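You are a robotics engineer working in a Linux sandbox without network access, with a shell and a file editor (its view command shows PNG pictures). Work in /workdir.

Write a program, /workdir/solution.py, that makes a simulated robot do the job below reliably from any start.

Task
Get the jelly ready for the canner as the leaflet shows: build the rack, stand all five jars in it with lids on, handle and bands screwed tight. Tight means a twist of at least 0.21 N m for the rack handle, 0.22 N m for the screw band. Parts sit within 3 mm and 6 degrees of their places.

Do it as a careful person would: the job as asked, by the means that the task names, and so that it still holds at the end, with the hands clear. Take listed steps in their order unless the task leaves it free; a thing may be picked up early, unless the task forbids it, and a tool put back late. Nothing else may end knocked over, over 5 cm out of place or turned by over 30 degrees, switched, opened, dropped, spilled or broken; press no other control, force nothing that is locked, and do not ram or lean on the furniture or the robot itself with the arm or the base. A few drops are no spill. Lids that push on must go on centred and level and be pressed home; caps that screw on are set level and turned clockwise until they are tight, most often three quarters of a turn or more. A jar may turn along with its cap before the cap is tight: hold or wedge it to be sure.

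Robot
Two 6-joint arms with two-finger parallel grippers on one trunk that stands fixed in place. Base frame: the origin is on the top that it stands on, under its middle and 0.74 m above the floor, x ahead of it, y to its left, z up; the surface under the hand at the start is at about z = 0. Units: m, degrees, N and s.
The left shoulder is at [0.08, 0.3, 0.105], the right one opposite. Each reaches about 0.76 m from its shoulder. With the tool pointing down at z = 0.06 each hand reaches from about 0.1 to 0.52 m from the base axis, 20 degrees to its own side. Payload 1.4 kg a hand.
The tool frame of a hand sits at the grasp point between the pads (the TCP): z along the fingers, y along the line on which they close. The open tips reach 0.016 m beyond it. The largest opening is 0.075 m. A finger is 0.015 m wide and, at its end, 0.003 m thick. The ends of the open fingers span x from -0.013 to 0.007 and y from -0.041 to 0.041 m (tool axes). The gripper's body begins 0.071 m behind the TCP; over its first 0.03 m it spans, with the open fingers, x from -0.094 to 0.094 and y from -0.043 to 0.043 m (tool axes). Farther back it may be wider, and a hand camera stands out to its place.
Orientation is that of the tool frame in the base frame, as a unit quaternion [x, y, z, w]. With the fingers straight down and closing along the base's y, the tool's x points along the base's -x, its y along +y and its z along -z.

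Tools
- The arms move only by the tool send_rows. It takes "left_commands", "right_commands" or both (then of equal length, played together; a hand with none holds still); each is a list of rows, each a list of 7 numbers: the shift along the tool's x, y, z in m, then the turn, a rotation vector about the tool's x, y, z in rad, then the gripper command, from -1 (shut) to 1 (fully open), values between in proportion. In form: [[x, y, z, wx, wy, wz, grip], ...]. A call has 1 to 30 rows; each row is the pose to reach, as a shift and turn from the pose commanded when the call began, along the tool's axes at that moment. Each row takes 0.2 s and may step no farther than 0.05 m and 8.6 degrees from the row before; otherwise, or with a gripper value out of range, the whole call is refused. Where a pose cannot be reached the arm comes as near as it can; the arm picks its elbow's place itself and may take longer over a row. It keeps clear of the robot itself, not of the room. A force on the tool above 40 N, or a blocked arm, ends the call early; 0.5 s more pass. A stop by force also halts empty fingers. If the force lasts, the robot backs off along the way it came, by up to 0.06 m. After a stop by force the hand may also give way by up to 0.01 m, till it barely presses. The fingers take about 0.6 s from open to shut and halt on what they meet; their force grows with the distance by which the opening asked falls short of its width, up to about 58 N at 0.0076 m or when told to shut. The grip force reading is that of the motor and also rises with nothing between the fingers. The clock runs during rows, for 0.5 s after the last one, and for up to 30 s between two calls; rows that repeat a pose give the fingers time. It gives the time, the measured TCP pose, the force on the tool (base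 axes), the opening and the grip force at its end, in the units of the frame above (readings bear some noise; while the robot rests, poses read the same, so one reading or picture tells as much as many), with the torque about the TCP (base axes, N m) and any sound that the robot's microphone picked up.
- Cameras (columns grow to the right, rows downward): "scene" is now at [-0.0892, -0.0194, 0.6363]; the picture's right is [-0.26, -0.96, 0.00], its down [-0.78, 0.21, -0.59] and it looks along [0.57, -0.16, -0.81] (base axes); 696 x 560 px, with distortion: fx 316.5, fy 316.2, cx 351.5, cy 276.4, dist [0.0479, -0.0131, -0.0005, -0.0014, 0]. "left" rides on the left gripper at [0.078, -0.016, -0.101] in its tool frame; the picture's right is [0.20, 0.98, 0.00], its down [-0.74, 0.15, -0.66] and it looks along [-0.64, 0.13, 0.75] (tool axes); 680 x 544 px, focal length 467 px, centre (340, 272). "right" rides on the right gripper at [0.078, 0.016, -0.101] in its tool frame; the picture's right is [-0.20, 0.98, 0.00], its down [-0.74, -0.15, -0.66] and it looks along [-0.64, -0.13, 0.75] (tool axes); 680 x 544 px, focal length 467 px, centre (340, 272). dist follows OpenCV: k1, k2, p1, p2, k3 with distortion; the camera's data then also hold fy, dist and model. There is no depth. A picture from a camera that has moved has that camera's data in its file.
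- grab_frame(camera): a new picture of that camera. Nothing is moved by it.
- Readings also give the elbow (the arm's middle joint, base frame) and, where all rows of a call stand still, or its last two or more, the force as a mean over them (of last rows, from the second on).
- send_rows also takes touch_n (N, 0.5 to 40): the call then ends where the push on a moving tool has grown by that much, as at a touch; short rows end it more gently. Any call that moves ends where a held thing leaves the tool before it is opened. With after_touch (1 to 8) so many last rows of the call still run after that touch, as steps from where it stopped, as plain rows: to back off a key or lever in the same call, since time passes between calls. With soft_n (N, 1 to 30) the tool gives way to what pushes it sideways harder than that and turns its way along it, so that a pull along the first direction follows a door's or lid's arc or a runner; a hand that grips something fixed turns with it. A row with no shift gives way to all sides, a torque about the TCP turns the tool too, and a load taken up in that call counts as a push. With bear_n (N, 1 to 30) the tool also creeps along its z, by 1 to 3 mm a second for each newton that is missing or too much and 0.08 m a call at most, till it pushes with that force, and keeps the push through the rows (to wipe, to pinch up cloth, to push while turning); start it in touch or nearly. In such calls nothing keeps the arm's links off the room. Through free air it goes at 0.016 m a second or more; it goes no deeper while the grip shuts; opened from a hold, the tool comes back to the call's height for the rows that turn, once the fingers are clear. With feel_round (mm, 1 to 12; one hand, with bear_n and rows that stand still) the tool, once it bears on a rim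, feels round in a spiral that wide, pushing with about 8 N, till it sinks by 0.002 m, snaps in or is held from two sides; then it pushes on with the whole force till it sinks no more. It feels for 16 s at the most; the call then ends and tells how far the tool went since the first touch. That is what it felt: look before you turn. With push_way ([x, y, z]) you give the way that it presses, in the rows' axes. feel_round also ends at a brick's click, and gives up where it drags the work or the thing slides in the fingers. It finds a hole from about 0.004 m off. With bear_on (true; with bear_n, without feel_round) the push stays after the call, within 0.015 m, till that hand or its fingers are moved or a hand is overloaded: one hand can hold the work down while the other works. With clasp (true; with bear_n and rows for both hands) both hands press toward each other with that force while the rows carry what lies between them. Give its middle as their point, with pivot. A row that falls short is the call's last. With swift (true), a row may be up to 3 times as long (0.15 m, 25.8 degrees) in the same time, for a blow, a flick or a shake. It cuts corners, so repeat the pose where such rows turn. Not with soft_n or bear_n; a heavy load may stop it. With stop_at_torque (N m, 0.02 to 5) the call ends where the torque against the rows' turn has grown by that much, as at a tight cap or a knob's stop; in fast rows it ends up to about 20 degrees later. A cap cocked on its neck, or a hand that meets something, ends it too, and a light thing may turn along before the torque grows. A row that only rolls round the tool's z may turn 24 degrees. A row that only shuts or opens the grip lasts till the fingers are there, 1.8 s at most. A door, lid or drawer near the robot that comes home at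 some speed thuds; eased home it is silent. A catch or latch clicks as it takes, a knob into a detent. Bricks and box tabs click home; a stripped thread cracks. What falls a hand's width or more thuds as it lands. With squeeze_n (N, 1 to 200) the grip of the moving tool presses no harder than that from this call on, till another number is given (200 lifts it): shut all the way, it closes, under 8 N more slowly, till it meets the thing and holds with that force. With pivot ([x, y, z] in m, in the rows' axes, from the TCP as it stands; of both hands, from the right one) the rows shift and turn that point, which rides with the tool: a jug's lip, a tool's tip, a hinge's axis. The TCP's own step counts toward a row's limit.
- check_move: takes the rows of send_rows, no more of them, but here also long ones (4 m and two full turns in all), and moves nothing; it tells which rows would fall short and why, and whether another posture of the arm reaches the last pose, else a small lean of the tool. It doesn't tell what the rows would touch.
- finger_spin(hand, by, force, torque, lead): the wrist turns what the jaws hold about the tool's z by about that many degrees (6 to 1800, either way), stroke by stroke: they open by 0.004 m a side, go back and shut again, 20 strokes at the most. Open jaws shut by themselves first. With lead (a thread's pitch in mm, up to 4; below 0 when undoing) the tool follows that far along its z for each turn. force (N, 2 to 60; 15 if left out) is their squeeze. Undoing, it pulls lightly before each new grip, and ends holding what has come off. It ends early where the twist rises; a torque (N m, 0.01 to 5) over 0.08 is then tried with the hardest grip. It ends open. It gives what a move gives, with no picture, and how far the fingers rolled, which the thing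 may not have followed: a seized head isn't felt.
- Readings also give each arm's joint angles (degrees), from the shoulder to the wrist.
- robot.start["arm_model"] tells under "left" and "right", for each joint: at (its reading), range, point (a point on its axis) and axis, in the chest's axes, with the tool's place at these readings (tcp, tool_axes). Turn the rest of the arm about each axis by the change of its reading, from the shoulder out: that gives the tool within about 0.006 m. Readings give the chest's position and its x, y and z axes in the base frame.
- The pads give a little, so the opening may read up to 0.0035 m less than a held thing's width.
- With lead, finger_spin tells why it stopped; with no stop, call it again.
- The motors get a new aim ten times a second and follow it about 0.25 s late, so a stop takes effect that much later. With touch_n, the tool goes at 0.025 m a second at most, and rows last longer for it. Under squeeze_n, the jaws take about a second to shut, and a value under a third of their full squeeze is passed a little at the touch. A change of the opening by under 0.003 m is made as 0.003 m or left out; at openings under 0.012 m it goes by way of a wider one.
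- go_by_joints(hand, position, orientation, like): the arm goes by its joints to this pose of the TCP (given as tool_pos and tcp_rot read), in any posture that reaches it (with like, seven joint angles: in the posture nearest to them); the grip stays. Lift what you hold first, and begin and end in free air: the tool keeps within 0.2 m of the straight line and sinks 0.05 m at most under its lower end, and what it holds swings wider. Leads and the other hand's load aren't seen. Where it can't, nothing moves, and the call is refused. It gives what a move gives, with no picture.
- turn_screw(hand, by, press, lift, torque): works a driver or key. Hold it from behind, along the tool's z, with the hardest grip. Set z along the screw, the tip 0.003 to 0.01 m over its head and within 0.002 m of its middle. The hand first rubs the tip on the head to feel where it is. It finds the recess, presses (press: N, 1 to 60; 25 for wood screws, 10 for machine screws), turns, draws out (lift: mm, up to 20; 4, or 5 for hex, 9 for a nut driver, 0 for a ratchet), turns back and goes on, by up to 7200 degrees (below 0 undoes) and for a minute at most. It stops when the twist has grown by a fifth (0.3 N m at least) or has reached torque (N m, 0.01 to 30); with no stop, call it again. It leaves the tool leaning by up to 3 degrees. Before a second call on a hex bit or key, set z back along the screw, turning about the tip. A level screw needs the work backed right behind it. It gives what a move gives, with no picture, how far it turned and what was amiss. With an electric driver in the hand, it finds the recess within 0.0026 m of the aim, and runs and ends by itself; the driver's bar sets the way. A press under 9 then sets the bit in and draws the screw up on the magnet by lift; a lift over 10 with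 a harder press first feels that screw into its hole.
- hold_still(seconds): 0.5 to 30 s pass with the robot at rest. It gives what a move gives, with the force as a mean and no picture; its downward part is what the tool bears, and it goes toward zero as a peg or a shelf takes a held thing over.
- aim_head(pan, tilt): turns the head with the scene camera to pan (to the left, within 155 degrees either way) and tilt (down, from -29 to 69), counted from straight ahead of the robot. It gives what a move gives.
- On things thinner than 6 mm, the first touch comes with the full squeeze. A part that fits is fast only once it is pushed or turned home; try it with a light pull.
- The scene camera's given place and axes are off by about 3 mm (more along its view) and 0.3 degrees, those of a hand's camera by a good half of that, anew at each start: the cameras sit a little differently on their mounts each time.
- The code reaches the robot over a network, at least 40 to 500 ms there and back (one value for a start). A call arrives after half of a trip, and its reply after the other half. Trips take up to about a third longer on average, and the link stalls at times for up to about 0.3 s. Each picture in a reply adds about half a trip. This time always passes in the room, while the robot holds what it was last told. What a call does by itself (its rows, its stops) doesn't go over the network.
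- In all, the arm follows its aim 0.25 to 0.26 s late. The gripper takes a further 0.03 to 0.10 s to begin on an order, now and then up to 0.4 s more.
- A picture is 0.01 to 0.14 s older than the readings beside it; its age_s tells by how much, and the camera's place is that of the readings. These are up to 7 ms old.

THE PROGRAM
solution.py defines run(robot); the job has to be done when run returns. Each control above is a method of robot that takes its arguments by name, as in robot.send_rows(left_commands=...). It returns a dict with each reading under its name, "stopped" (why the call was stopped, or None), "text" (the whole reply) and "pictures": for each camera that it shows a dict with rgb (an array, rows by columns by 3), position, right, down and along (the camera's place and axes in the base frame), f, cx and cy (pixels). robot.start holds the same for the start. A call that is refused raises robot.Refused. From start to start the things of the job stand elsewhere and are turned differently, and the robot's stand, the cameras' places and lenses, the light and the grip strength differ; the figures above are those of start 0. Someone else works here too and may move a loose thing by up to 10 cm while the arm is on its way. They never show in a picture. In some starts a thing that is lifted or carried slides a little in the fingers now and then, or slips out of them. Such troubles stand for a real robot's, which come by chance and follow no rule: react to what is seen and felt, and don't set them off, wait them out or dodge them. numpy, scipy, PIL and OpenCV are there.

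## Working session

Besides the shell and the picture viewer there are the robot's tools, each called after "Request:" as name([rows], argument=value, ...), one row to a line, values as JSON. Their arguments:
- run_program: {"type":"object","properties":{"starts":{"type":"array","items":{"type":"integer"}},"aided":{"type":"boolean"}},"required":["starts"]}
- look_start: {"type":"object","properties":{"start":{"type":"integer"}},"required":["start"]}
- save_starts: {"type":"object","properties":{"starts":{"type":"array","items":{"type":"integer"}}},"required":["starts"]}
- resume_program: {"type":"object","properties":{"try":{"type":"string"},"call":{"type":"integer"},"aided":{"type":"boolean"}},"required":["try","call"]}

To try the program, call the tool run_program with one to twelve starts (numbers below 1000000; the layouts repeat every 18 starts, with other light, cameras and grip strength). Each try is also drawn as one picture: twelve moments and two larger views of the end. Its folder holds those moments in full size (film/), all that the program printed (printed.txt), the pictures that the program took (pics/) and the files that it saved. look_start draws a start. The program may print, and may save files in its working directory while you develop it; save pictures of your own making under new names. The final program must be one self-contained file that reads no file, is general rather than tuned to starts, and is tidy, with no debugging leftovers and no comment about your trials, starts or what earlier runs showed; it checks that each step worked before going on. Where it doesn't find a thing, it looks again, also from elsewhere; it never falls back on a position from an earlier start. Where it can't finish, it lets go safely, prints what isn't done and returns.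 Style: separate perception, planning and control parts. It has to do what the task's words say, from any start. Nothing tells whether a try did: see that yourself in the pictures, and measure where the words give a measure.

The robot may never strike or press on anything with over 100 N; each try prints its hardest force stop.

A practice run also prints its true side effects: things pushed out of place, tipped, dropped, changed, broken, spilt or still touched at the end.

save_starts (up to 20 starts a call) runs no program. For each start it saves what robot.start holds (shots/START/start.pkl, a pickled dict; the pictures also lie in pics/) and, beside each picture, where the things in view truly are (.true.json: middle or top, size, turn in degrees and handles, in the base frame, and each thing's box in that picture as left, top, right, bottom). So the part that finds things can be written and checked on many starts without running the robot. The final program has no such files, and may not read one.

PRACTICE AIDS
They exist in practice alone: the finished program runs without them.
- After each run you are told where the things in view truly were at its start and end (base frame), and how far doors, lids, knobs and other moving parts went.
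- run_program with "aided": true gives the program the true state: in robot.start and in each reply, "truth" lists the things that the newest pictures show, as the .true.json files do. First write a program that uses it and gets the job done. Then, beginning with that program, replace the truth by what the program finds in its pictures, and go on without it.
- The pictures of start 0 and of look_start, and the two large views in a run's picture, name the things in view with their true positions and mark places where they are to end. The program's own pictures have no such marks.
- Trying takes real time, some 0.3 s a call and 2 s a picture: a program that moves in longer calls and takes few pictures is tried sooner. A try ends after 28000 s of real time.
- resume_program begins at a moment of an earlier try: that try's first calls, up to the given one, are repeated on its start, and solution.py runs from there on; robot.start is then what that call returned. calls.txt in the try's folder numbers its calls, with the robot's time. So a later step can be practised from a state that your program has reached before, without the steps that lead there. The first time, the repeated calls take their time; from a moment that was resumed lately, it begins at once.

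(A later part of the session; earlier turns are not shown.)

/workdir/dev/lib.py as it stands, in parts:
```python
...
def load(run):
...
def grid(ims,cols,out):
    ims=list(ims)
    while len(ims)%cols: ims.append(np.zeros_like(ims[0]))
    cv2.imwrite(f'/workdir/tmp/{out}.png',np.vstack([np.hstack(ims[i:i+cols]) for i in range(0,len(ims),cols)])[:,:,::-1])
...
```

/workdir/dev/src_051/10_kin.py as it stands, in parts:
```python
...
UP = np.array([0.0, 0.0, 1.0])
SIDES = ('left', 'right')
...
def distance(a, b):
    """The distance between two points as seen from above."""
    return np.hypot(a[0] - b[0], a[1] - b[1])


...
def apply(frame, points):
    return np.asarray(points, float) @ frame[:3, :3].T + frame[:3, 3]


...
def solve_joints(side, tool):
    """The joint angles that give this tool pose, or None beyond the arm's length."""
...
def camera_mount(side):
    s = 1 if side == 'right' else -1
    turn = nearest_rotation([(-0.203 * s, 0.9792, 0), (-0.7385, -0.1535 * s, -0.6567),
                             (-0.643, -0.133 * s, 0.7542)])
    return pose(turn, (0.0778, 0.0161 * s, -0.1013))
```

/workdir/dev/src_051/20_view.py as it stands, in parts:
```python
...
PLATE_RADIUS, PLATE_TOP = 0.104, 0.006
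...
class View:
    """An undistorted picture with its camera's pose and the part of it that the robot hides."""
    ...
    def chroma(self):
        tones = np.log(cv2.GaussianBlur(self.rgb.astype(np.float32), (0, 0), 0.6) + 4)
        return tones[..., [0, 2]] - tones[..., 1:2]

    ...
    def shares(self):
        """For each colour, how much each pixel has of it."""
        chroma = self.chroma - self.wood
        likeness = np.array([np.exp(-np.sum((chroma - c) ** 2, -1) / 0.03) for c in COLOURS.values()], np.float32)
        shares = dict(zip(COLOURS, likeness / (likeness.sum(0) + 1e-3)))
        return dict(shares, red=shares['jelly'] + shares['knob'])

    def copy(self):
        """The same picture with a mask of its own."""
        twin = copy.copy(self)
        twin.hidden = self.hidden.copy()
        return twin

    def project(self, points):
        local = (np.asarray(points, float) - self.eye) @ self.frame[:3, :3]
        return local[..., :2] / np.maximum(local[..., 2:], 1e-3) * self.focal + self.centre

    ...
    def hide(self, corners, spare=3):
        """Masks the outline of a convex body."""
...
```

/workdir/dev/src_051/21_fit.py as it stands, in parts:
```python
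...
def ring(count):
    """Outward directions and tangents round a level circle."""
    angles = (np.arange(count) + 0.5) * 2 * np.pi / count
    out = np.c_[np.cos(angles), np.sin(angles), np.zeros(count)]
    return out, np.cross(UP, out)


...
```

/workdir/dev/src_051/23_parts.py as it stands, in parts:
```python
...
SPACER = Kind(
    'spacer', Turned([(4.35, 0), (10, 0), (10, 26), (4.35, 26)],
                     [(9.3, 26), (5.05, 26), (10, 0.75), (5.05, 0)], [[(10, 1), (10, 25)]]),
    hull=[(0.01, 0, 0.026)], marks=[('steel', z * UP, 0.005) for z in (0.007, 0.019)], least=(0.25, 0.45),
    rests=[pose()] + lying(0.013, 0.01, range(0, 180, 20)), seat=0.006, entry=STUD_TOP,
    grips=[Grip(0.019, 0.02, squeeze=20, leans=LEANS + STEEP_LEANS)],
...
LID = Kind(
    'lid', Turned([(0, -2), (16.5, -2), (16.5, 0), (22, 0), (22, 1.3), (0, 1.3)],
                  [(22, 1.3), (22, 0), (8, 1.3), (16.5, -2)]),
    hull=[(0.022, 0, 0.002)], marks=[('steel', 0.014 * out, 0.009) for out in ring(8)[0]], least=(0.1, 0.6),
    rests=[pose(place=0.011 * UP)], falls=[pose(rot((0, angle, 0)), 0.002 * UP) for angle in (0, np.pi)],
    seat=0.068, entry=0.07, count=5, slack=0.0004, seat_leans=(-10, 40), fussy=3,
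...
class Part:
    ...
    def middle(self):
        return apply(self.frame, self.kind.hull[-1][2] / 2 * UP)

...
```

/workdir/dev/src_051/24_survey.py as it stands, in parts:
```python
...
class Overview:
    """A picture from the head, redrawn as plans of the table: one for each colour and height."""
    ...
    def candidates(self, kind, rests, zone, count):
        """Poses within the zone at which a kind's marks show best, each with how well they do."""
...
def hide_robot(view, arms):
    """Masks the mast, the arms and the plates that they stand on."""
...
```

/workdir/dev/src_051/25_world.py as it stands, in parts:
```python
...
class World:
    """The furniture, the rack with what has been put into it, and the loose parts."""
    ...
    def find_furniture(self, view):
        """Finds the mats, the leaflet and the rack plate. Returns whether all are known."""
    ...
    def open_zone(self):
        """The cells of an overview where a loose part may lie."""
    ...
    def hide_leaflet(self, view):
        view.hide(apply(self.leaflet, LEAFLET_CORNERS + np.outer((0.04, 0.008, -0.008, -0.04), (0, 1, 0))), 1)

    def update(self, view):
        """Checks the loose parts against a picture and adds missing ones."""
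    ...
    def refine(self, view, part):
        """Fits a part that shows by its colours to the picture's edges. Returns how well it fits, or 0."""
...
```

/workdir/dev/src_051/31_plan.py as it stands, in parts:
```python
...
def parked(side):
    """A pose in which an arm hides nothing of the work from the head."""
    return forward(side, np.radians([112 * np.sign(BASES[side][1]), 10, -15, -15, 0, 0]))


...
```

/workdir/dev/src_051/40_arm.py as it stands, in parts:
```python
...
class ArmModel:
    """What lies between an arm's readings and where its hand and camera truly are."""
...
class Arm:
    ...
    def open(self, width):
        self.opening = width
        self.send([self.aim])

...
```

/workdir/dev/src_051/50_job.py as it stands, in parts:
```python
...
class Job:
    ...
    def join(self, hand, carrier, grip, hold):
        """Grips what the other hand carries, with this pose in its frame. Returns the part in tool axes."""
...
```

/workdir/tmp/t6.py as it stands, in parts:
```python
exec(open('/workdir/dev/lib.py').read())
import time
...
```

View /workdir/runs/051_start183/film.png

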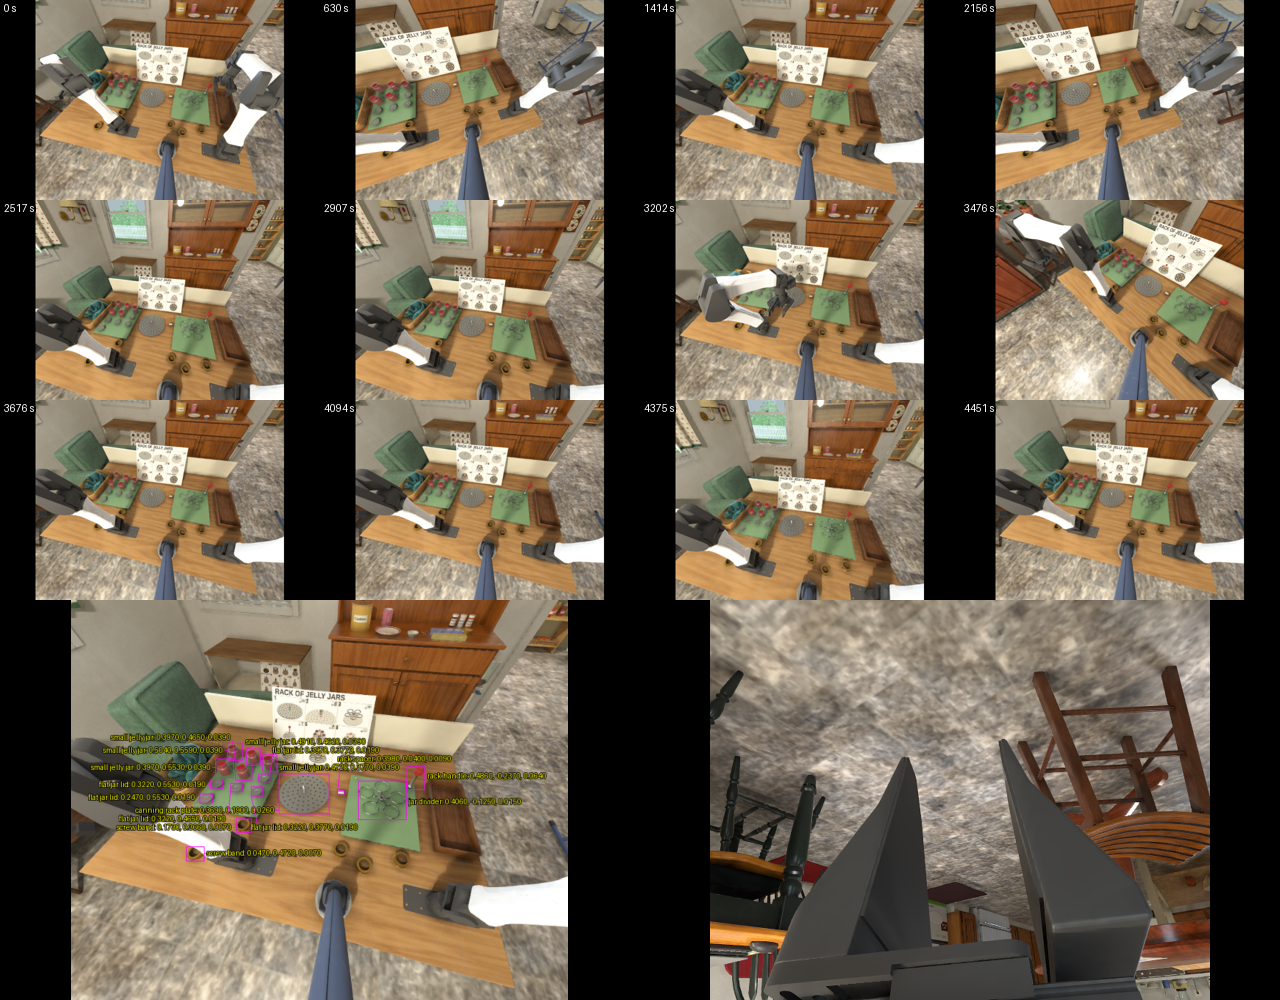

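View /workdir/runs/051_start190/film.png

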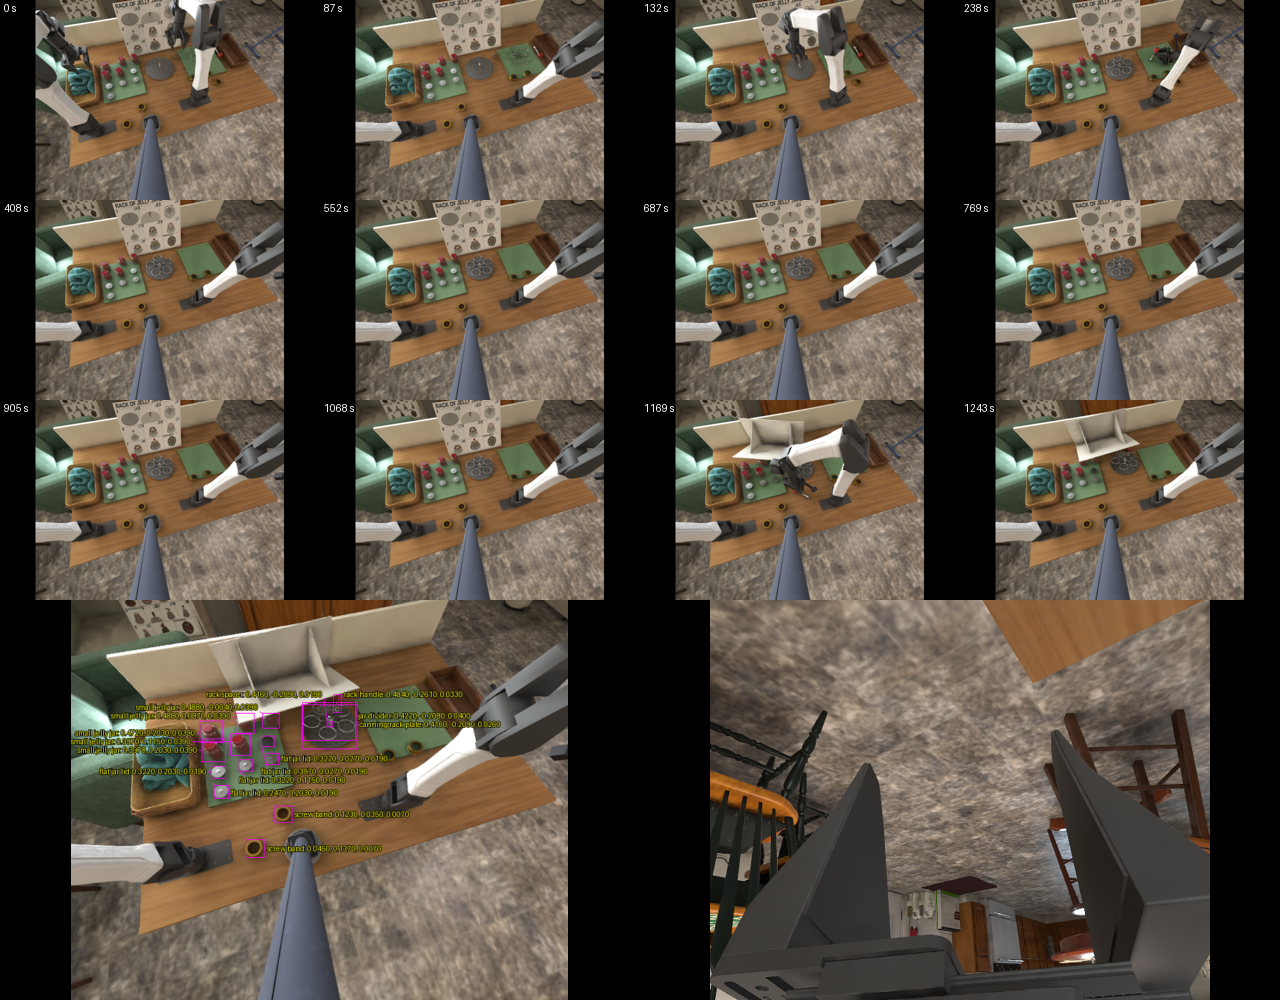

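```bash
cd /workdir; ls runs/051_start183/pics | grep png | head -60 | tr '\n' ' '; echo; cat runs/051_start183/pics/$(ls runs/051_start183/pics | grep json | sed -n 25p); echo; ls runs/051_start190/pics | grep png | tr '\n' ' '; ls runs/051_start190/film; cat dev/src/24_survey.py; cat dev/src/21_fit.py | sed -n 1,140p
```

```text
000_left.png 000_right.png 000_scene.png 007_scene.png 010_left.png 012_left.png 014_left.png 017_left.png 019_left.png 021_left.png 024_left.png 030_right.png 032_right.png 035_right.png 037_right.png 039_right.png 042_right.png 044_right.png 049_scene.png 051_left.png 055_right.png 059_scene.png 061_scene.png 063_scene.png 064_scene.png 068_left.png 070_left.png 074_left.png 076_left.png 079_left.png 083_scene.png 085_left.png 091_right.png 096_right.png 1000_left.png 1003_left.png 1005_left.png 1007_left.png 1011_left.png 1013_left.png 1015_left.png 1017_left.png 1019_left.png 101_left.png 1021_left.png 1023_left.png 1025_left.png 1027_left.png 1029_left.png 1032_left.png 1034_left.png 1036_left.png 1039_left.png 1043_left.png 1046_left.png 1048_left.png 1050_left.png 1052_left.png 1055_left.png 1057_left.png 
{"position": [-0.0888, 0.0159, 0.6356], "right": [0.218, -0.9759, 0.0], "down": [-0.7914, -0.1768, -0.5852], "along": [0.5711, 0.1276, -0.8109], "f": 265.5, "cx": 351.5, "cy": 276.4, "fy": 265.3, "dist": [0.0479, -0.0131, -0.0005, -0.0014, 0], "model": "radial", "age_s": 0.046}
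000_left.png 000_right.png 000_scene.png 006_scene.png 010_left.png 012_left.png 015_left.png 017_left.png 020_left.png 022_left.png 024_left.png 030_right.png 032_right.png 034_right.png 037_right.png 039_right.png 041_right.png 044_right.png 047_scene.png 049_left.png 053_right.png 054_scene.png 057_right.png 059_right.png 068_right.png 085_right.png 086_scene.png 089_right.png 093_scene.png 095_right.png 098_scene.png 100_right.png 103_right.png 110_right.png 122_right.png 123_scene.png 126_right.png 128_right.png 135_right.png 142_scene.png 145_right.png 149_scene.png 151_right.png 154_scene.png 156_right.png 158_right.png 160_right.png 162_right.png 164_right.png 167_right.png 169_right.png 173_left.png 176_right.png 180_scene.png 182_right.png 184_right.png 186_right.png 188_right.png 190_right.png 192_right.png 195_right.png 199_scene.png 201_right.png 203_scene.png 205_right.png 207_right.png 209_right.png 211_right.png 213_right.png 215_right.png 217_right.png 220_scene.png 222_right.png 224_scene.png 226_left.png 229_right.png 232_scene.png 234_right.png 236_right.png 238_right.png 240_right.png 242_right.png 244_right.png 246_right.png 250_scene.png 252_right.png 254_scene.png 256_right.png 258_right.png 260_right.png 262_right.png 264_right.png 266_right.png 268_right.png 271_scene.png 273_right.png 275_scene.png 277_right.png 279_right.png 281_right.png 283_right.png 285_right.png 287_right.png 289_right.png 292_scene.png 294_right.png 296_scene.png 298_right.png 300_right.png 302_right.png 304_right.png 306_right.png 308_right.png 310_right.png 313_scene.png 315_right.png 317_scene.png 319_right.png 321_right.png 323_right.png 325_right.png 327_right.png 329_right.png 331_right.png 334_scene.png 336_right.png 338_scene.png 340_right.png 342_right.png 344_right.png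 346_right.png 348_right.png 350_right.png 352_right.png 355_scene.png 357_right.png 359_scene.png 361_right.png 363_right.png 365_right.png 367_right.png 369_right.png 371_right.png 373_right.png 377_right.png 380_right.png 383_scene.png 385_right.png 387_scene.png 389_right.png 391_right.png 393_right.png 395_right.png 397_right.png 399_right.png 401_right.png 404_scene.png 406_right.png 408_scene.png 410_right.png 412_right.png 414_right.png 416_right.png 418_right.png 420_right.png 422_right.png 426_right.png 428_right.png 439_right.png 445_scene.png 447_right.png 449_right.png 459_right.png 465_scene.png 470_right.png 473_scene.png 475_right.png 00_0s.png
01_87s.png
02_132s.png
03_238s.png
04_408s.png
05_552s.png
06_687s.png
07_769s.png
08_905s.png
09_1068s.png
10_1169s.png
11_1243s.png
# ---------------------------------------------------------------------------
# Perception: the table as the head camera shows it
# ---------------------------------------------------------------------------

MAT_TOP = 0.008
MAT_CORNERS = np.array([(-0.15, -0.136, 0), (0.15, -0.136, 0), (0.15, 0.136, 0), (-0.15, 0.136, 0)])
STRIP_CORNERS = np.array([(-0.15, 0.185, 0), (0.17, 0.185, 0), (0.17, 0.4, 0), (-0.15, 0.4, 0)])    # beside a mat
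LEAFLET_CORNERS = np.array([(0.13, 0.209, 0.22), (0, 0.209, 0.003), (0, -0.209, 0.003), (0.13, -0.209, 0.22)])
MAT = Lines((MAT_CORNERS[k - 1], MAT_CORNERS[k], 40) for k in range(4))
LEAFLET = Lines((LEAFLET_CORNERS[k], LEAFLET_CORNERS[k + 1], 40) for k in range(3))
LEVEL = np.array([0.01, 0.01, 1e-4, 1e-4, 1e-4, 0.04])    # spread of a thing that can only slide and turn


class Overview:
    """A picture from the head, redrawn as plans of the table: one for each colour and height."""

    CELL = 0.0025
    GRID = np.stack(np.meshgrid(np.arange(-0.04, 0.72, CELL), np.arange(-0.85, 0.85, CELL), [0.0], indexing='ij'),
                    -1)[:, :, 0]

    def __init__(self, view):
        self.view = view
        self.pixels = lru_cache(4)(lambda height: view.project(Overview.GRID + height * UP).astype(np.float32))

    def plan(self, colour, height, unseen=0.0):
        """How much of a colour shows at each spot of that height."""
        pixels = self.pixels(round(height, 3))
        return np.where(self.view.shows(pixels), sample(self.view.shares[colour], pixels), np.float32(unseen))

    def patch(self, colour, height, length, width, ahead=0.0):
        """A colour's mean share in a rectangle round each spot, or round a spot that lies farther ahead."""
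        mean = cv2.blur(self.plan(colour, height, unseen=0.4), (round(width / self.CELL), round(length / self.CELL)))
        return np.roll(mean, -round(ahead / self.CELL), 0)

    def peaks(self, score, apart, count):
        """The cells of the highest scores that are not too near each other."""
        size = 2 * round(apart / self.CELL) + 1
        cells = np.argwhere((score == cv2.dilate(score, np.ones((size, size), np.uint8))) & (score > 0.01))
        return [tuple(cell) for cell in cells[np.argsort(-score[tuple(cells.T)])[:count]]]

    def best_fits(self, shape, score, height, count):
        fits = [fit_outline(self.view, shape, [pose(place=self.GRID[cell] + height * UP)], LEVEL, 0.01)
                for cell in self.peaks(score, 0.08, count)]
        return [frame for frame, fit in sorted(fits, key=second, reverse=True) if fit > 0.35]

    def find_mats(self):
        score = self.patch('mat', MAT_TOP, 0.3, 0.27) - self.patch('mat', MAT_TOP, 0.34, 0.31)
        return self.best_fits(MAT, score * (score > 0.06), MAT_TOP, 2)

    def find_leaflet(self):
        score = (self.patch('steel', 0.017, 0.02, 0.42, 0.01) - self.patch('steel', 0, 0.02, 0.42, -0.01)
                 - 0.6 * self.patch('steel', 0.017, 0.02, 0.48, 0.01))
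        score[-20:] = 0
        return self.best_fits(LEAFLET, score, 0, 1)

    def find_plate(self):
        score = self.patch('steel', PLATE_TOP, 0.17, 0.17) - 1.3 * self.patch('steel', PLATE_TOP, 0.27, 0.27)
        return self.best_fits(PLATE, score, 0, 3)[:1]

    def candidates(self, kind, rests, zone, count):
        """Poses within the zone at which a kind's marks show best, each with how well they do."""
        @cache
        def contrast(colour, height, size):
            plan = self.plan(colour, height)
            near, far = (cv2.GaussianBlur(plan, (0, 0), sigma / self.CELL) for sigma in (0.7 * size, 2.5 * size))
            return near - 1.2 * far

        def score(rest):
            by_colour = {}
            for colour, point, size in kind.marks:
                x, y, z = apply(rest, point)
                plan, cells = contrast(colour, round(z + MAT_TOP / 2, 3), size), np.rint(np.divide((x, y), self.CELL))
                by_colour.setdefault(colour, []).append(np.roll(plan, -cells.astype(int), (0, 1)))
            means = np.maximum([np.mean(plans, 0) for plans in by_colour.values()], 0)
            return means.prod(0) ** (1 / len(means)) * zone

        best, which = np.zeros(zone.shape), np.zeros(zone.shape, int)
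        for k, scores in enumerate(map(score, rests)):
            best, which = np.maximum(best, scores), np.where(scores > best, k, which)
        return [(shifted(rests[which[cell]], self.GRID[cell]), best[cell]) for cell in self.peaks(best, 0.03, count)]


def hide_robot(view, arms):
    """Masks the mast, the arms and the plates that they stand on."""
    view.hide(tube_points((0, 0, -0.02), (0, 0, 0.06), 0.06))
    view.hide(tube_points((0, 0, 0), (-0.12, 0, 0.45), 0.028))
    for arm in arms:
        view.hide(BASES[arm.side] + box_points((-0.04, -0.105, 0), (0.04, 0.105, 0.01), 1))
        for link, points in zip(arm.model.links(arm.q), (COLUMN, UPPER_ARM, FOREARM, WRIST)):
            view.hide(apply(link, points))
        view.hide(apply(arm.tool, hand_points(arm.side, FULL_OPENING)))


# ---------------------------------------------------------------------------
# Perception: fitting a part's outline to a picture
# ---------------------------------------------------------------------------

EDGE_LEVEL = 0.12    # change of tone over two pixels that counts as half an edge


def ring(count):
    """Outward directions and tangents round a level circle."""
    angles = (np.arange(count) + 0.5) * 2 * np.pi / count
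    out = np.c_[np.cos(angles), np.sin(angles), np.zeros(count)]
    return out, np.cross(UP, out)


def along_line(a, b, count):
    a, b = np.asarray(a, float), np.asarray(b, float)
    return a + (np.arange(count)[:, None] + 0.5) / count * (b - a), np.tile(unit(b - a), (count, 1))


class Lines:
    """A shape whose outline is the same straight edges from every side: (from, to, number of points)."""

    middle = np.zeros(3)

    def __init__(self, edges):
        self.traced = tuple(map(np.vstack, zip(*(along_line(*edge) for edge in edges))))

    def outline(self, _eye):
        return self.traced


class Turned:
    """A part that is round about its z, with its origin in its foot. Sizes are (radius, height) in mm."""

    def __init__(self, solid, rims, walls=()):
        self.rims = np.reshape(rims, (-1, 2)) / 1000
        self.walls = np.reshape(walls, (-1, 2, 2)) / 1000
        self.middle = np.mean(solid, 0) * (0, 0.001) @ [[0, 0, 0], UP]
        section = np.zeros((520, 160), np.uint8)
        both_halves = [(20 + 4 * (r if r > 0 else -5), 20 + 4 * z) for r, z in solid]
        cv2.fillPoly(section, [np.round(both_halves).astype(np.int32)], 1)
        self.section = cv2.erode(section, np.ones((3, 3), np.uint8))

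    def contains(self, points):
        column = np.minimum(20.5 + 4000 * np.hypot(points[..., 0], points[..., 1]), 159).astype(int)
        return self.section[np.clip(20.5 + 4000 * points[..., 2], 0, 519).astype(int), column]

    def blocks(self, points, eye):
        """Whether the part itself stands between these points and the eye."""
        way = (eye - points) / np.linalg.norm(eye - points, axis=1, keepdims=True)
        return self.contains(points[:, None] + way[:, None] * np.geomspace(0.0008, 0.12, 60)[:, None]).any(1)

    def edges(self, eye):
        pieces = []
        for radius, height in self.rims:
            out, tangent = ring(int(14 + 1500 * radius))
            pieces.append((out * radius + height * UP, tangent))
        for (r0, z0), (r1, z1) in self.walls:
            cosine = (r0 + (r1 - r0) / (z1 - z0) * (eye[2] - z0)) / max(np.hypot(eye[0], eye[1]), 1e-6)
            for turn in (-1, 1) if abs(cosine) < 1 else ():
                out = heading(bearing(eye) + turn * np.arccos(cosine))
                pieces.append(along_line(out * r0 + z0 * UP, out * r1 + z1 * UP, int(2 + 400 * abs(z1 - z0))))
        return pieces

    def outline(self, eye):
        """Points on the edges that show from the eye, and the edges' directions there."""
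        points, tangents = map(np.vstack, zip(*self.edges(eye)))
        shown = ~self.blocks(points, eye)
        return points[shown], tangents[shown]


class Wheel(Turned):
    """A turned part with level rings of round section: wires, or the rounded edges of a knob."""

    def __init__(self, hub, ring_middles, ring_radius, wire_radius):
        super().__init__(*hub)
        self.ring_middles, self.ring_radius, self.wire_radius = ring_middles, ring_radius, wire_radius

    def edges(self, eye):
        pieces = super().edges(eye)
        out, tangent = ring(24)
        for middle in self.ring_middles:
            wire = middle + out * self.ring_radius
            across = np.cross(tangent, eye - wire)
            across *= self.wire_radius / np.linalg.norm(across, axis=1, keepdims=True)
            pieces += [(wire + across, tangent), (wire - across, tangent)]
        return pieces


class Group:
    """Parts, each a shape and a pose, as one shape. Others may stand in the way without counting to it."""

    middle = np.zeros(3)

    def __init__(self, members, screens=()):
        self.members, self.screens = list(members), list(screens)

    def outline(self, eye):
        pieces = []
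        for member in self.members:
            shape, frame = member
            points, tangents = shape.outline(apply(inverse(frame), eye))
            points, tangents = apply(frame, points), tangents @ frame[:3, :3].T
            for other in self.members + self.screens:
                if other is not member and len(points):
                    shown = ~other[0].blocks(apply(inverse(other[1]), points), apply(inverse(other[1]), eye))
                    points, tangents = points[shown], tangents[shown]
            pieces.append((points, tangents))
        return tuple(map(np.vstack, zip(*pieces)))


class Paint:
    """The coloured surfaces of a round part: for each colour a line of (radius, height) in mm, from below upward."""

    def __init__(self, **lines):
        out, self.patches = ring(16)[0], {}
        for colour, line in lines.items():
            points, faces = [], []
            for a, b in itertools.pairwise(np.array(line) / 1000):
                spots = along_line(a, b, int(np.linalg.norm(b - a) / 0.008) + 1)[0]
                outward, upward = (b - a) / len(spots)
                points += [radius * out + height * UP for radius, height in spots]
                faces += [radius * (upward * out - outward * UP) for radius, _ in spots]
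            self.patches[colour] = np.vstack(points), np.vstack(faces)
        self.middle = np.vstack([points for points, _ in self.patches.values()]).mean(0) * UP
        self.hues = {'red' if colour == 'knob' else colour for colour in lines}    # that other parts may share

    def cover(self, view, turns, places):
        """For each pose, how much of the picture these surfaces would fill, and how much of that has their colours."""
        filled = matched = 1e-9
        for colour, patch in self.patches.items():
            points, faces = (vectors @ turns.transpose(0, 2, 1) for vectors in patch)
            rays = view.eye - points - places[:, None]
            pixels = view.project(view.eye - rays)
            sizes = view.shows(pixels) * np.maximum(np.sum(faces * rays, -1), 0) / np.sum(rays ** 2, -1) ** 1.5
            filled += sizes.sum(1)
            matched += np.sum(sizes * sample(view.shares[colour], pixels), 1)
        return np.array([filled, matched])

    def share(self, views, frame):
```

```bash
cd /workdir; cat > tmp/raw.py <<'EOF'
exec(open('/workdir/dev/lib.py').read())
import json
def files(run): return sorted(glob.glob(f'/workdir/runs/{run}/pics/*.png'),key=lambda f:int(os.path.basename(f).split('_')[0]))
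def rawpic(f):
    p=json.load(open(f[:-4]+'.json')); p['rgb']=cv2.imread(f)[:,:,::-1].copy(); return p
def sheet(run,a,b,cols=5,scale=.45,cams=('left','right','scene'),out='o'):
    ims=[]
    for f in files(run):
        n,c=os.path.basename(f)[:-4].split('_')
        if a<=int(n)<=b and c in cams:
            im=cv2.resize(cv2.imread(f)[:,:,::-1],(int(680*scale),int(544*scale)),interpolation=cv2.INTER_AREA).copy()
            cv2.putText(im,n+c[0],(4,16),0,.55,(255,255,0),2); ims.append(im)
    grid(ims,cols,out)
EOF
python3 - <<'EOF'
exec(open('/workdir/tmp/raw.py').read())
sheet('051_start183',45,150,6,.38)
EOF
cat dev/src/20_view.py
```

```text
# ---------------------------------------------------------------------------
# Perception: pictures and the rack plate
# ---------------------------------------------------------------------------

PLATE_RADIUS, PLATE_TOP = 0.104, 0.006
PLATE_HOLES = np.array([radius * heading(2 * np.pi * k / count)
                        for radius, count in ((0.028, 10), (0.048, 15), (0.068, 20), (0.088, 25))
                        for k in range(count)])
TABLE_SPOTS = np.stack(np.meshgrid(np.arange(-0.04, 0.56, 0.01), np.arange(-0.5, 0.5, 0.01), [0.0]), -1)[:, :, 0]

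# Log ratios of red and of blue to green, counted from those of the table's wood.
COLOURS = {'wood': (0.02, 0), 'mat': (-0.51, 0.16), 'steel': (-0.29, 0.36), 'jelly': (0.18, 0.3),
           'knob': (0.72, 0.28), 'gold': (-0.14, -0.25), 'cloth': (-0.8, 0.45)}


class View:
    """An undistorted picture with its camera's pose and the part of it that the robot hides."""

    def __init__(self, picture, frame=None):
        self.rgb = np.ascontiguousarray(picture['rgb'])
        self.focal = picture['f']
        self.centre = np.array([picture['cx'], picture['cy']]) - 0.5
        self.matrix = np.array([[self.focal, 0, self.centre[0]], [0, self.focal, self.centre[1]], [0, 0, 1]])
        self.hidden = np.zeros(self.rgb.shape[:2], np.uint8)
        if 'dist' in picture:
            lens = self.matrix.copy()
            lens[1, 1] = picture['fy']
            self.rgb, shown = (cv2.undistort(image, lens, np.array(picture['dist'], float), None, self.matrix)
                               for image in (self.rgb, 255 - self.hidden))
            self.hidden = cv2.dilate((shown < 255).view(np.uint8), np.ones((5, 5)))
        self.told = pose(nearest_rotation([picture[k] for k in ('right', 'down', 'along')]), picture['position'])
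        self.frame = self.told if frame is None else frame

    @property
    def eye(self):
        return self.frame[:3, 3]

    @cached_property
    def slopes(self):
        """The colour structure tensor (xx, xy, yy) of the picture's log tones."""
        tone = np.log(cv2.GaussianBlur(self.rgb.astype(np.float32), (0, 0), 0.7) + 30)
        du, dv = (cv2.Sobel(tone, cv2.CV_32F, *order) / 4 for order in ((1, 0), (0, 1)))
        return np.dstack([(du * du).sum(2), (du * dv).sum(2), (dv * dv).sum(2)])

    @cached_property
    def chroma(self):
        tones = np.log(cv2.GaussianBlur(self.rgb.astype(np.float32), (0, 0), 0.6) + 4)
        return tones[..., [0, 2]] - tones[..., 1:2]

    @cached_property
    def wood(self):
        """The chroma of the table in this picture, which tells the camera's colour cast."""
        pixels = self.project(TABLE_SPOTS)
        table = sample(self.chroma, pixels)[self.shows(pixels)]
        wood = table[(table[:, 0] > 0.12) & (table[:, 1] < -0.25) & (table[:, 0] - table[:, 1] > 0.5)]
        return np.median(wood, 0) if len(wood) > 20 else np.array([0.3, -0.42])

    @cached_property
    def shares(self):
        """For each colour, how much each pixel has of it."""
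        chroma = self.chroma - self.wood
        likeness = np.array([np.exp(-np.sum((chroma - c) ** 2, -1) / 0.03) for c in COLOURS.values()], np.float32)
        shares = dict(zip(COLOURS, likeness / (likeness.sum(0) + 1e-3)))
        return dict(shares, red=shares['jelly'] + shares['knob'])

    def copy(self):
        """The same picture with a mask of its own."""
        twin = copy.copy(self)
        twin.hidden = self.hidden.copy()
        return twin

    def project(self, points):
        local = (np.asarray(points, float) - self.eye) @ self.frame[:3, :3]
        return local[..., :2] / np.maximum(local[..., 2:], 1e-3) * self.focal + self.centre

    def rays(self, pixels):
        flat = (np.asarray(pixels, float) - self.centre) / self.focal
        return np.concatenate([flat, np.ones(flat.shape[:-1] + (1,))], -1) @ self.frame[:3, :3].T

    def on_level(self, pixels, height):
        rays = self.rays(pixels)
        return self.eye + rays * (height - self.eye[2]) / np.minimum(rays[..., 2:], -1e-3)

    def shows(self, pixels, border=3):
        rows, columns = self.hidden.shape
        u, v = pixels[..., 0], pixels[..., 1]
        inside = (u > border) & (v > border) & (u < columns - 1 - border) & (v < rows - 1 - border)
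        return inside & (self.hidden[np.where(inside, v, 0).astype(int), np.where(inside, u, 0).astype(int)] == 0)

    def hide(self, corners, spare=3):
        """Masks the outline of a convex body."""
        ahead = corners[(corners - self.eye) @ self.frame[:3, 2] > 0.004]
        if len(ahead) > 2:
            hull = cv2.convexHull(np.clip(self.project(ahead), -9000, 9000).round().astype(np.int32))
            cv2.fillConvexPoly(self.hidden, hull, 1)
            cv2.polylines(self.hidden, [hull], True, 1, 2 * spare + 1)


def sample(image, pixels):
    grid = np.asarray(pixels, np.float32).reshape(-1, pixels.shape[-2], 2)
    values = cv2.remap(image, grid, None, cv2.INTER_LINEAR, borderMode=cv2.BORDER_REPLICATE)
    return values.reshape(pixels.shape[:-1] + image.shape[2:])


def dark_spots(view):
    """Centres of small dark grey ellipses, in pixels."""
    grey = cv2.GaussianBlur(view.rgb.astype(np.float32).mean(2), (0, 0), 0.8)
    ground = cv2.morphologyEx(grey, cv2.MORPH_CLOSE, cv2.getStructuringElement(cv2.MORPH_ELLIPSE, (31, 31)))
    count, labels, boxes, centres = cv2.connectedComponentsWithStats((grey < 0.8 * ground).astype(np.uint8))
    spots = []
    for label in range(1, count):
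        left, top, wide, high, area = boxes[label]
        if not 14 < area < 700:
            continue
        patch = labels[top:top + high, left:left + wide] == label
        thin, long = np.linalg.eigvalsh(np.cov(np.nonzero(patch)))
        colour = view.rgb[top:top + high, left:left + wide][patch].mean(0)
        if long < 8 * thin and area > 3.8 * np.pi * np.sqrt(thin * long) and np.ptp(colour) < 0.42 * colour.max():
            spots.append(centres[label])
    spots = np.reshape(spots, (-1, 2))
    return spots[view.shows(spots, 8)]


def grow_hole_match(seen, placed, seed):
    """Extends a match of two holes to all seen ones. Returns which fit, and their holes."""
    holes = cKDTree(PLATE_HOLES[:, :2])
    for reach in (0.04, 0.06, 0.09, 0.3, 0.3):
        miss, index = holes.query(placed)
        use = (miss < 0.004) & (np.linalg.norm(seen - seen[seed], axis=1) < reach)
        if use.sum() < 6:
            return np.zeros(len(seen), bool), index
        if reach < 0.05:
            spread = np.c_[seen, np.ones(len(seen))]
            placed = spread @ np.linalg.lstsq(spread[use], PLATE_HOLES[index[use], :2], rcond=None)[0]
        elif (mapping := cv2.findHomography(seen[use], PLATE_HOLES[index[use], :2])[0]) is not None:
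            placed = cv2.perspectiveTransform(seen[None], mapping)[0]
    miss, index = holes.query(placed)
    return miss < 0.0008, index


def match_holes(seen):
    """Pairs spots, given on the plate's level, with the hole pattern."""
    near, holes = cKDTree(seen), cKDTree(PLATE_HOLES[:, :2])
    spots, pattern = seen @ (1, 1j), PLATE_HOLES[:, :2] @ (1, 1j)
    one_fifth = np.flatnonzero((np.angle(pattern) + 0.01) % (2 * np.pi) < 0.4 * np.pi)
    best = np.zeros(len(seen), bool), None
    for a in np.argsort(near.query(seen, 7)[0].sum(1))[:4]:
        b = near.query(seen[a], 2)[1][1]
        for i in one_fifth:
            for j in holes.query(PLATE_HOLES[i, :2], 7)[1][1:]:
                scale = (pattern[j] - pattern[i]) / (spots[b] - spots[a])
                if 0.75 < abs(scale) < 1.3:
                    placed = (spots - spots[a]) * scale + pattern[i]
                    match = grow_hole_match(seen, np.c_[placed.real, placed.imag], a)
                    best = max(best, match, key=lambda m: m[0].sum())
        if best[0].sum() > 0.8 * len(seen):
            break
    return best


def sight_plate(view, middle):
    """The plate's pose in the camera's frame and the number of holes seen, or None."""
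    spots = dark_spots(view)
    seen = view.on_level(spots, PLATE_TOP)[:, :2]
    near = np.linalg.norm(seen - middle[:2], axis=1) < 0.15
    if near.sum() < 16:
        return None
    fits, index = match_holes(seen[near])
    if fits.sum() < max(16, 0.55 * near.sum()):
        return None
    holes, spots = PLATE_HOLES[index[fits]], spots[near][fits]
    _, turn, place = cv2.solvePnP(holes, spots, view.matrix, None, flags=cv2.SOLVEPNP_IPPE)
    turn, place = cv2.solvePnPRefineLM(holes, spots, view.matrix, None, turn, place)
    return pose(rot(turn.ravel()), place.ravel()), int(fits.sum())


def plate_pose(values):
    return pose(rot((0, 0, values[2])), (values[0], values[1], PLATE_TOP))


def fifths(a, b):
    """The turn, by whole fifths, that brings one pose of the plate nearest to another. Its holes repeat so."""
    return pose(rot(UP * 0.4 * np.pi * np.round(bearing((inverse(a) @ b)[:3, 0]) / (0.4 * np.pi))))


def calibrate(sightings, guesses, middle):
    """Fits both arms' models and the plate's pose to sightings of the plate, whose middle the head has seen.

    Returns the models, the plate's pose and each sighting's remaining error in m."""
    size = len(ArmModel.SPREAD)
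    torques = [gravity_torques(s['read']) for s in sightings]

    def seen_plate(models, s, torque):
        model = models[s['side']]
        return model.tool(model.true_joints(s['read'], s['ways'], torque)) @ model.mount @ s['plate']

    def unpack(x):
        return ({side: ArmModel(side, guesses[side].mount, guesses[side].home, x[k * size:(k + 1) * size])
                 for k, side in enumerate(SIDES)}, plate_pose(x[-3:]))

    def errors(x):
        models, plate = unpack(x)
        seen = [seen_plate(models, sighting, torque) for sighting, torque in zip(sightings, torques)]
        return np.array([gap(plate @ fifths(plate, each), each) for each in seen])

    def residuals(x):
        return np.r_[(errors(x) / np.repeat([0.0004, 0.002], 3)).ravel(), x[:-3] / np.tile(ArmModel.SPREAD, 2),
                     (x[-3:-1] - middle[:2]) / 0.003]

    rough = seen_plate(guesses, sightings[0], torques[0])
    start = np.r_[np.zeros(2 * size), rough[:2, 3], bearing(rough[:3, 0])]
    x = least_squares(residuals, start, x_scale=np.r_[np.tile(ArmModel.SPREAD, 2), 0.01, 0.01, 0.04], max_nfev=8).x
    return *unpack(x), np.linalg.norm(errors(x)[:, :3], axis=1)
```

View /workdir/tmp/o.png

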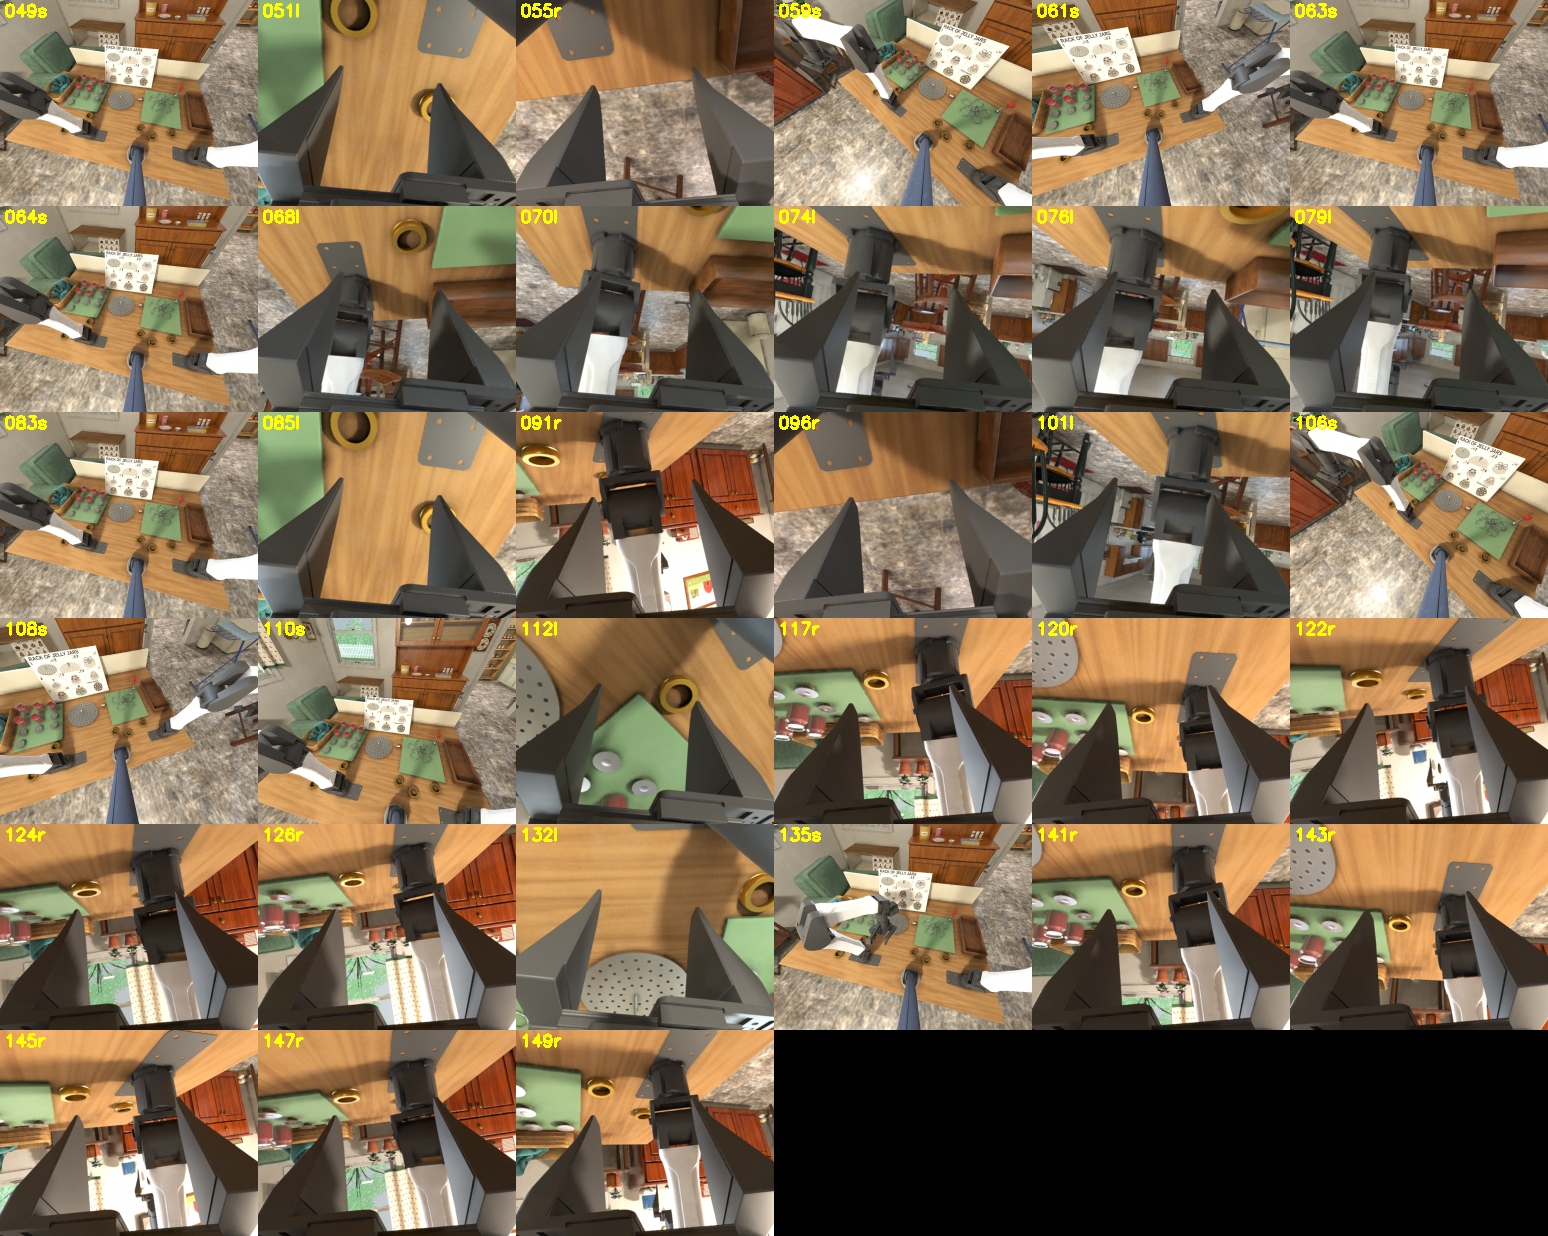

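```bash
cd /workdir; cat > tmp/s1.py <<'EOF'
exec(open('/workdir/tmp/raw.py').read())
run='051_start183'; true=np.array([.398,.040,.009])
fs=[f for f in files(run) if 'scene' in f][1:9]
w=World(); v=View(rawpic(fs[0])); print(w.find_furniture(v), w.rack[:3,3], [m[:3,3] for m in w.mats])
ims=[]
for f in fs:
    v=View(rawpic(f)); ov=Overview(v); z=w.open_zone()
    v.hide(apply(w.rack, ring(20)[0] * PLATE_RADIUS + PLATE_TOP * UP), 1); w.hide_leaflet(v)
    c=ov.candidates(SPACER,SPACER.rests,z,40)
    near=[(k,round(float(s),2),(F[:3,3]*1e3).round()) for k,(F,s) in enumerate(c) if distance(Part(SPACER,F).middle,true)<0.025]
    px=v.project(true); 
    print(os.path.basename(f),'wood',v.wood,near,'rgb',v.rgb[int(px[1]+.5),int(px[0]+.5)],'chroma',v.chroma[int(px[1]+.5),int(px[0]+.5)]-v.wood)
    for k,s,_ in near:
        p=Part(SPACER,c[k][0]); print('   refine',w.refine(v,p),p.middle*1e3,p.frame[:3,2])
    crop=lambda im: cv2.resize(im[int(px[1])-18:int(px[1])+18,int(px[0])-18:int(px[0])+18],None,fx=5,fy=5,interpolation=cv2.INTER_NEAREST)
    ims+= [crop(v.rgb),crop(np.dstack([v.shares['steel']*255,v.shares['mat']*255,v.shares['wood']*255]).astype(np.uint8))]
grid(ims,8,'o')
EOF
python3 tmp/s1.py
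```

```text
True [ 0.369  0.193 -0.   ] [array([ 0.358, -0.121,  0.008]), array([0.358, 0.467, 0.008])]
007_scene.png wood [ 0.316 -0.496] [(0, 0.45, array([402.,  31.,  10.]))] rgb [255 247 231] chroma [-0.283  0.428]
   refine 0.6656103295192028 [399.431  40.716  10.466] [-0.176  0.984  0.001]
049_scene.png wood [ 0.316 -0.497] [(0, 0.46, array([402.,  31.,  10.]))] rgb [254 246 231] chroma [-0.282  0.43 ]
   refine 0.6866994395920514 [399.292  40.832  10.456] [-0.176  0.984  0.002]
059_scene.png wood [ 0.318 -0.497] [(1, 0.44, array([399.,  31.,  10.]))] rgb [199 191 175] chroma [-0.283  0.415]
   refine 0.6842402092221015 [396.825  43.3    10.487] [-0.173  0.985 -0.002]
061_scene.png wood [ 0.315 -0.496] [(0, 0.44, array([390.,  30.,  10.]))] rgb [244 243 235] chroma [-0.301  0.45 ]
   refine 0.7092360007772885 [396.754  40.63   10.464] [-0.177  0.984  0.002]
063_scene.png wood [ 0.316 -0.497] [(0, 0.46, array([390.,  30.,  10.]))] rgb [207 200 187] chroma [-0.286  0.435]
   refine 0.6420334392235123 [397.72   40.862  10.548] [-0.179  0.984  0.001]
064_scene.png wood [ 0.316 -0.497] [(0, 0.46, array([390.,  30.,  10.]))] rgb [206 200 187] chroma [-0.289  0.436]
   refine 0.6419740993241592 [397.459  40.904  10.518] [-0.179  0.984  0.001]
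083_scene.png wood [ 0.316 -0.497] [(0, 0.46, array([390.,  30.,  10.]))] rgb [206 199 186] chroma [-0.286  0.435]
   refine 0.6534370980908644 [397.234  40.847  10.491] [-0.179  0.984  0.001]
106_scene.png wood [ 0.317 -0.497] [(1, 0.44, array([399.,  31.,  10.]))] rgb [213 205 190] chroma [-0.286  0.427]
   refine 0.6341660159068734 [397.878  43.689  10.61 ] [-0.177  0.984 -0.003]
```

View /workdir/tmp/o.png

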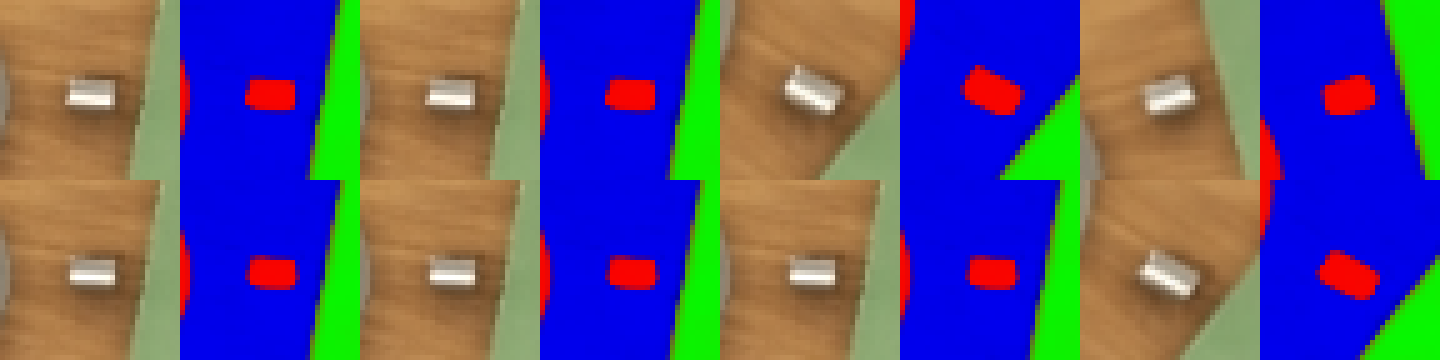

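```bash
cd /workdir; cat > tmp/s2.py <<'EOF'
exec(open('/workdir/tmp/raw.py').read())
import types
class A:
    def __init__(s,side):
        s.side=side; s.model=ArmModel(side,camera_mount(side),np.radians([0,25,-14.5,-10.3,0,0])); s.tool=parked(side); s.q=solve_joints(side,s.tool)
def hv(f):
    v=View(rawpic(f)); hide_robot(v,[A(s) for s in SIDES]); return v
run=sys.argv[1]
fs=[f for f in files(run) if 'scene' in f][1:int(sys.argv[2])]
w=World(); v=hv(fs[0]); w.find_furniture(v)
_m=World.merit
def m(self,view,part):
    r=_m(self,view,part)
    if part.kind in (LID,SPACER): print('    ',part.kind.name,(part.middle*1e3).round(),'%.2f'%r)
    return r
World.merit=m
for f in fs:
    v=hv(f); w.update(v)
    print(os.path.basename(f),' '.join('%s%s(%.0f,%.0f)' % (p.kind.name[0], ('' if p.upright else '_') + '?' * p.doubtful, *p.middle[:2] * 1e3) for p in w.loose))
    if f==fs[0]: cv2.imwrite('/workdir/tmp/o.png',cv2.resize(np.where(v.hidden[...,None],v.rgb//2,v.rgb)[100:420,100:600,::-1],None,fx=2.5,fy=2.5,interpolation=cv2.INTER_CUBIC))
EOF
python3 tmp/s2.py 051_start183 6
```

```text
     lid [324. 469.  20.] 0.76
     lid [248. 556.  20.] 0.00
     lid [400. 379.  20.] 0.72
     lid [325. 558.  20.] 0.00
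     lid [325. 380.  20.] 0.74
     lid [394.  35.  12.] 0.78
007_scene.png j(398,556) j(397,468) j(506,564) j(473,380) j(492,466) b(121,-78) b(156,5) b(166,-196) b(172,368) h(487,-234) d(395,-121) l(324,469) l(400,379) l(325,380) l(394,35)
     lid [324. 469.  20.] 0.75
     lid [249. 556.  20.] 0.00
     lid [399. 380.  20.] 0.70
     lid [327. 551.  20.] 0.00
     lid [324. 380.  20.] 0.73
     lid [394.  35.  12.] 0.77
049_scene.png j(398,556) j(397,468) j(506,564) j(473,380) j(492,466) b(121,-78) b(156,5) b(166,-196) b(172,368) h(487,-234) d(395,-121) l(324,469) l(400,379) l(325,380) l(394,35)
     lid [325. 469.  20.] 0.70
     lid [398. 379.  20.] 0.70
     lid [323. 380.  20.] 0.73
     lid [324. 543.  20.] 0.00
     lid [394.  35.  12.] 0.75
     spacer [262. 549.  18.] 0.63
059_scene.png j(398,556) j(397,468) j(506,564) j(473,380) j(492,466) b(121,-78) b(156,5) b(166,-196) b(172,368) h(487,-234) d(395,-121) l(324,469) l(400,379) l(325,380) l(394,35) s_(262,549)
     lid [248. 556.  20.] 0.87
     lid [324. 468.  20.] 0.88
     lid [398. 379.  20.] 0.76
     lid [323. 556.  20.] 0.84
     lid [323. 379.  20.] 0.78
     lid [393.  34.  12.] 0.77
061_scene.png j(398,556) j(397,468) j(506,564) j(473,380) j(492,466) b(121,-78) b(156,5) b(166,-196) b(172,368) h(487,-234) d(395,-121) l(324,469) l(400,379) l(325,380) l(394,35) l(248,556) s_(262,549)
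063_scene.png j(398,556) j(397,468) j(506,564) j(473,380) j(492,466) b(121,-78) b(156,5) b(166,-196) b(172,368) h(487,-234) d(395,-121) l(324,469) l(400,379) l(325,380) l(394,35) l(248,556) s_(262,549)
```

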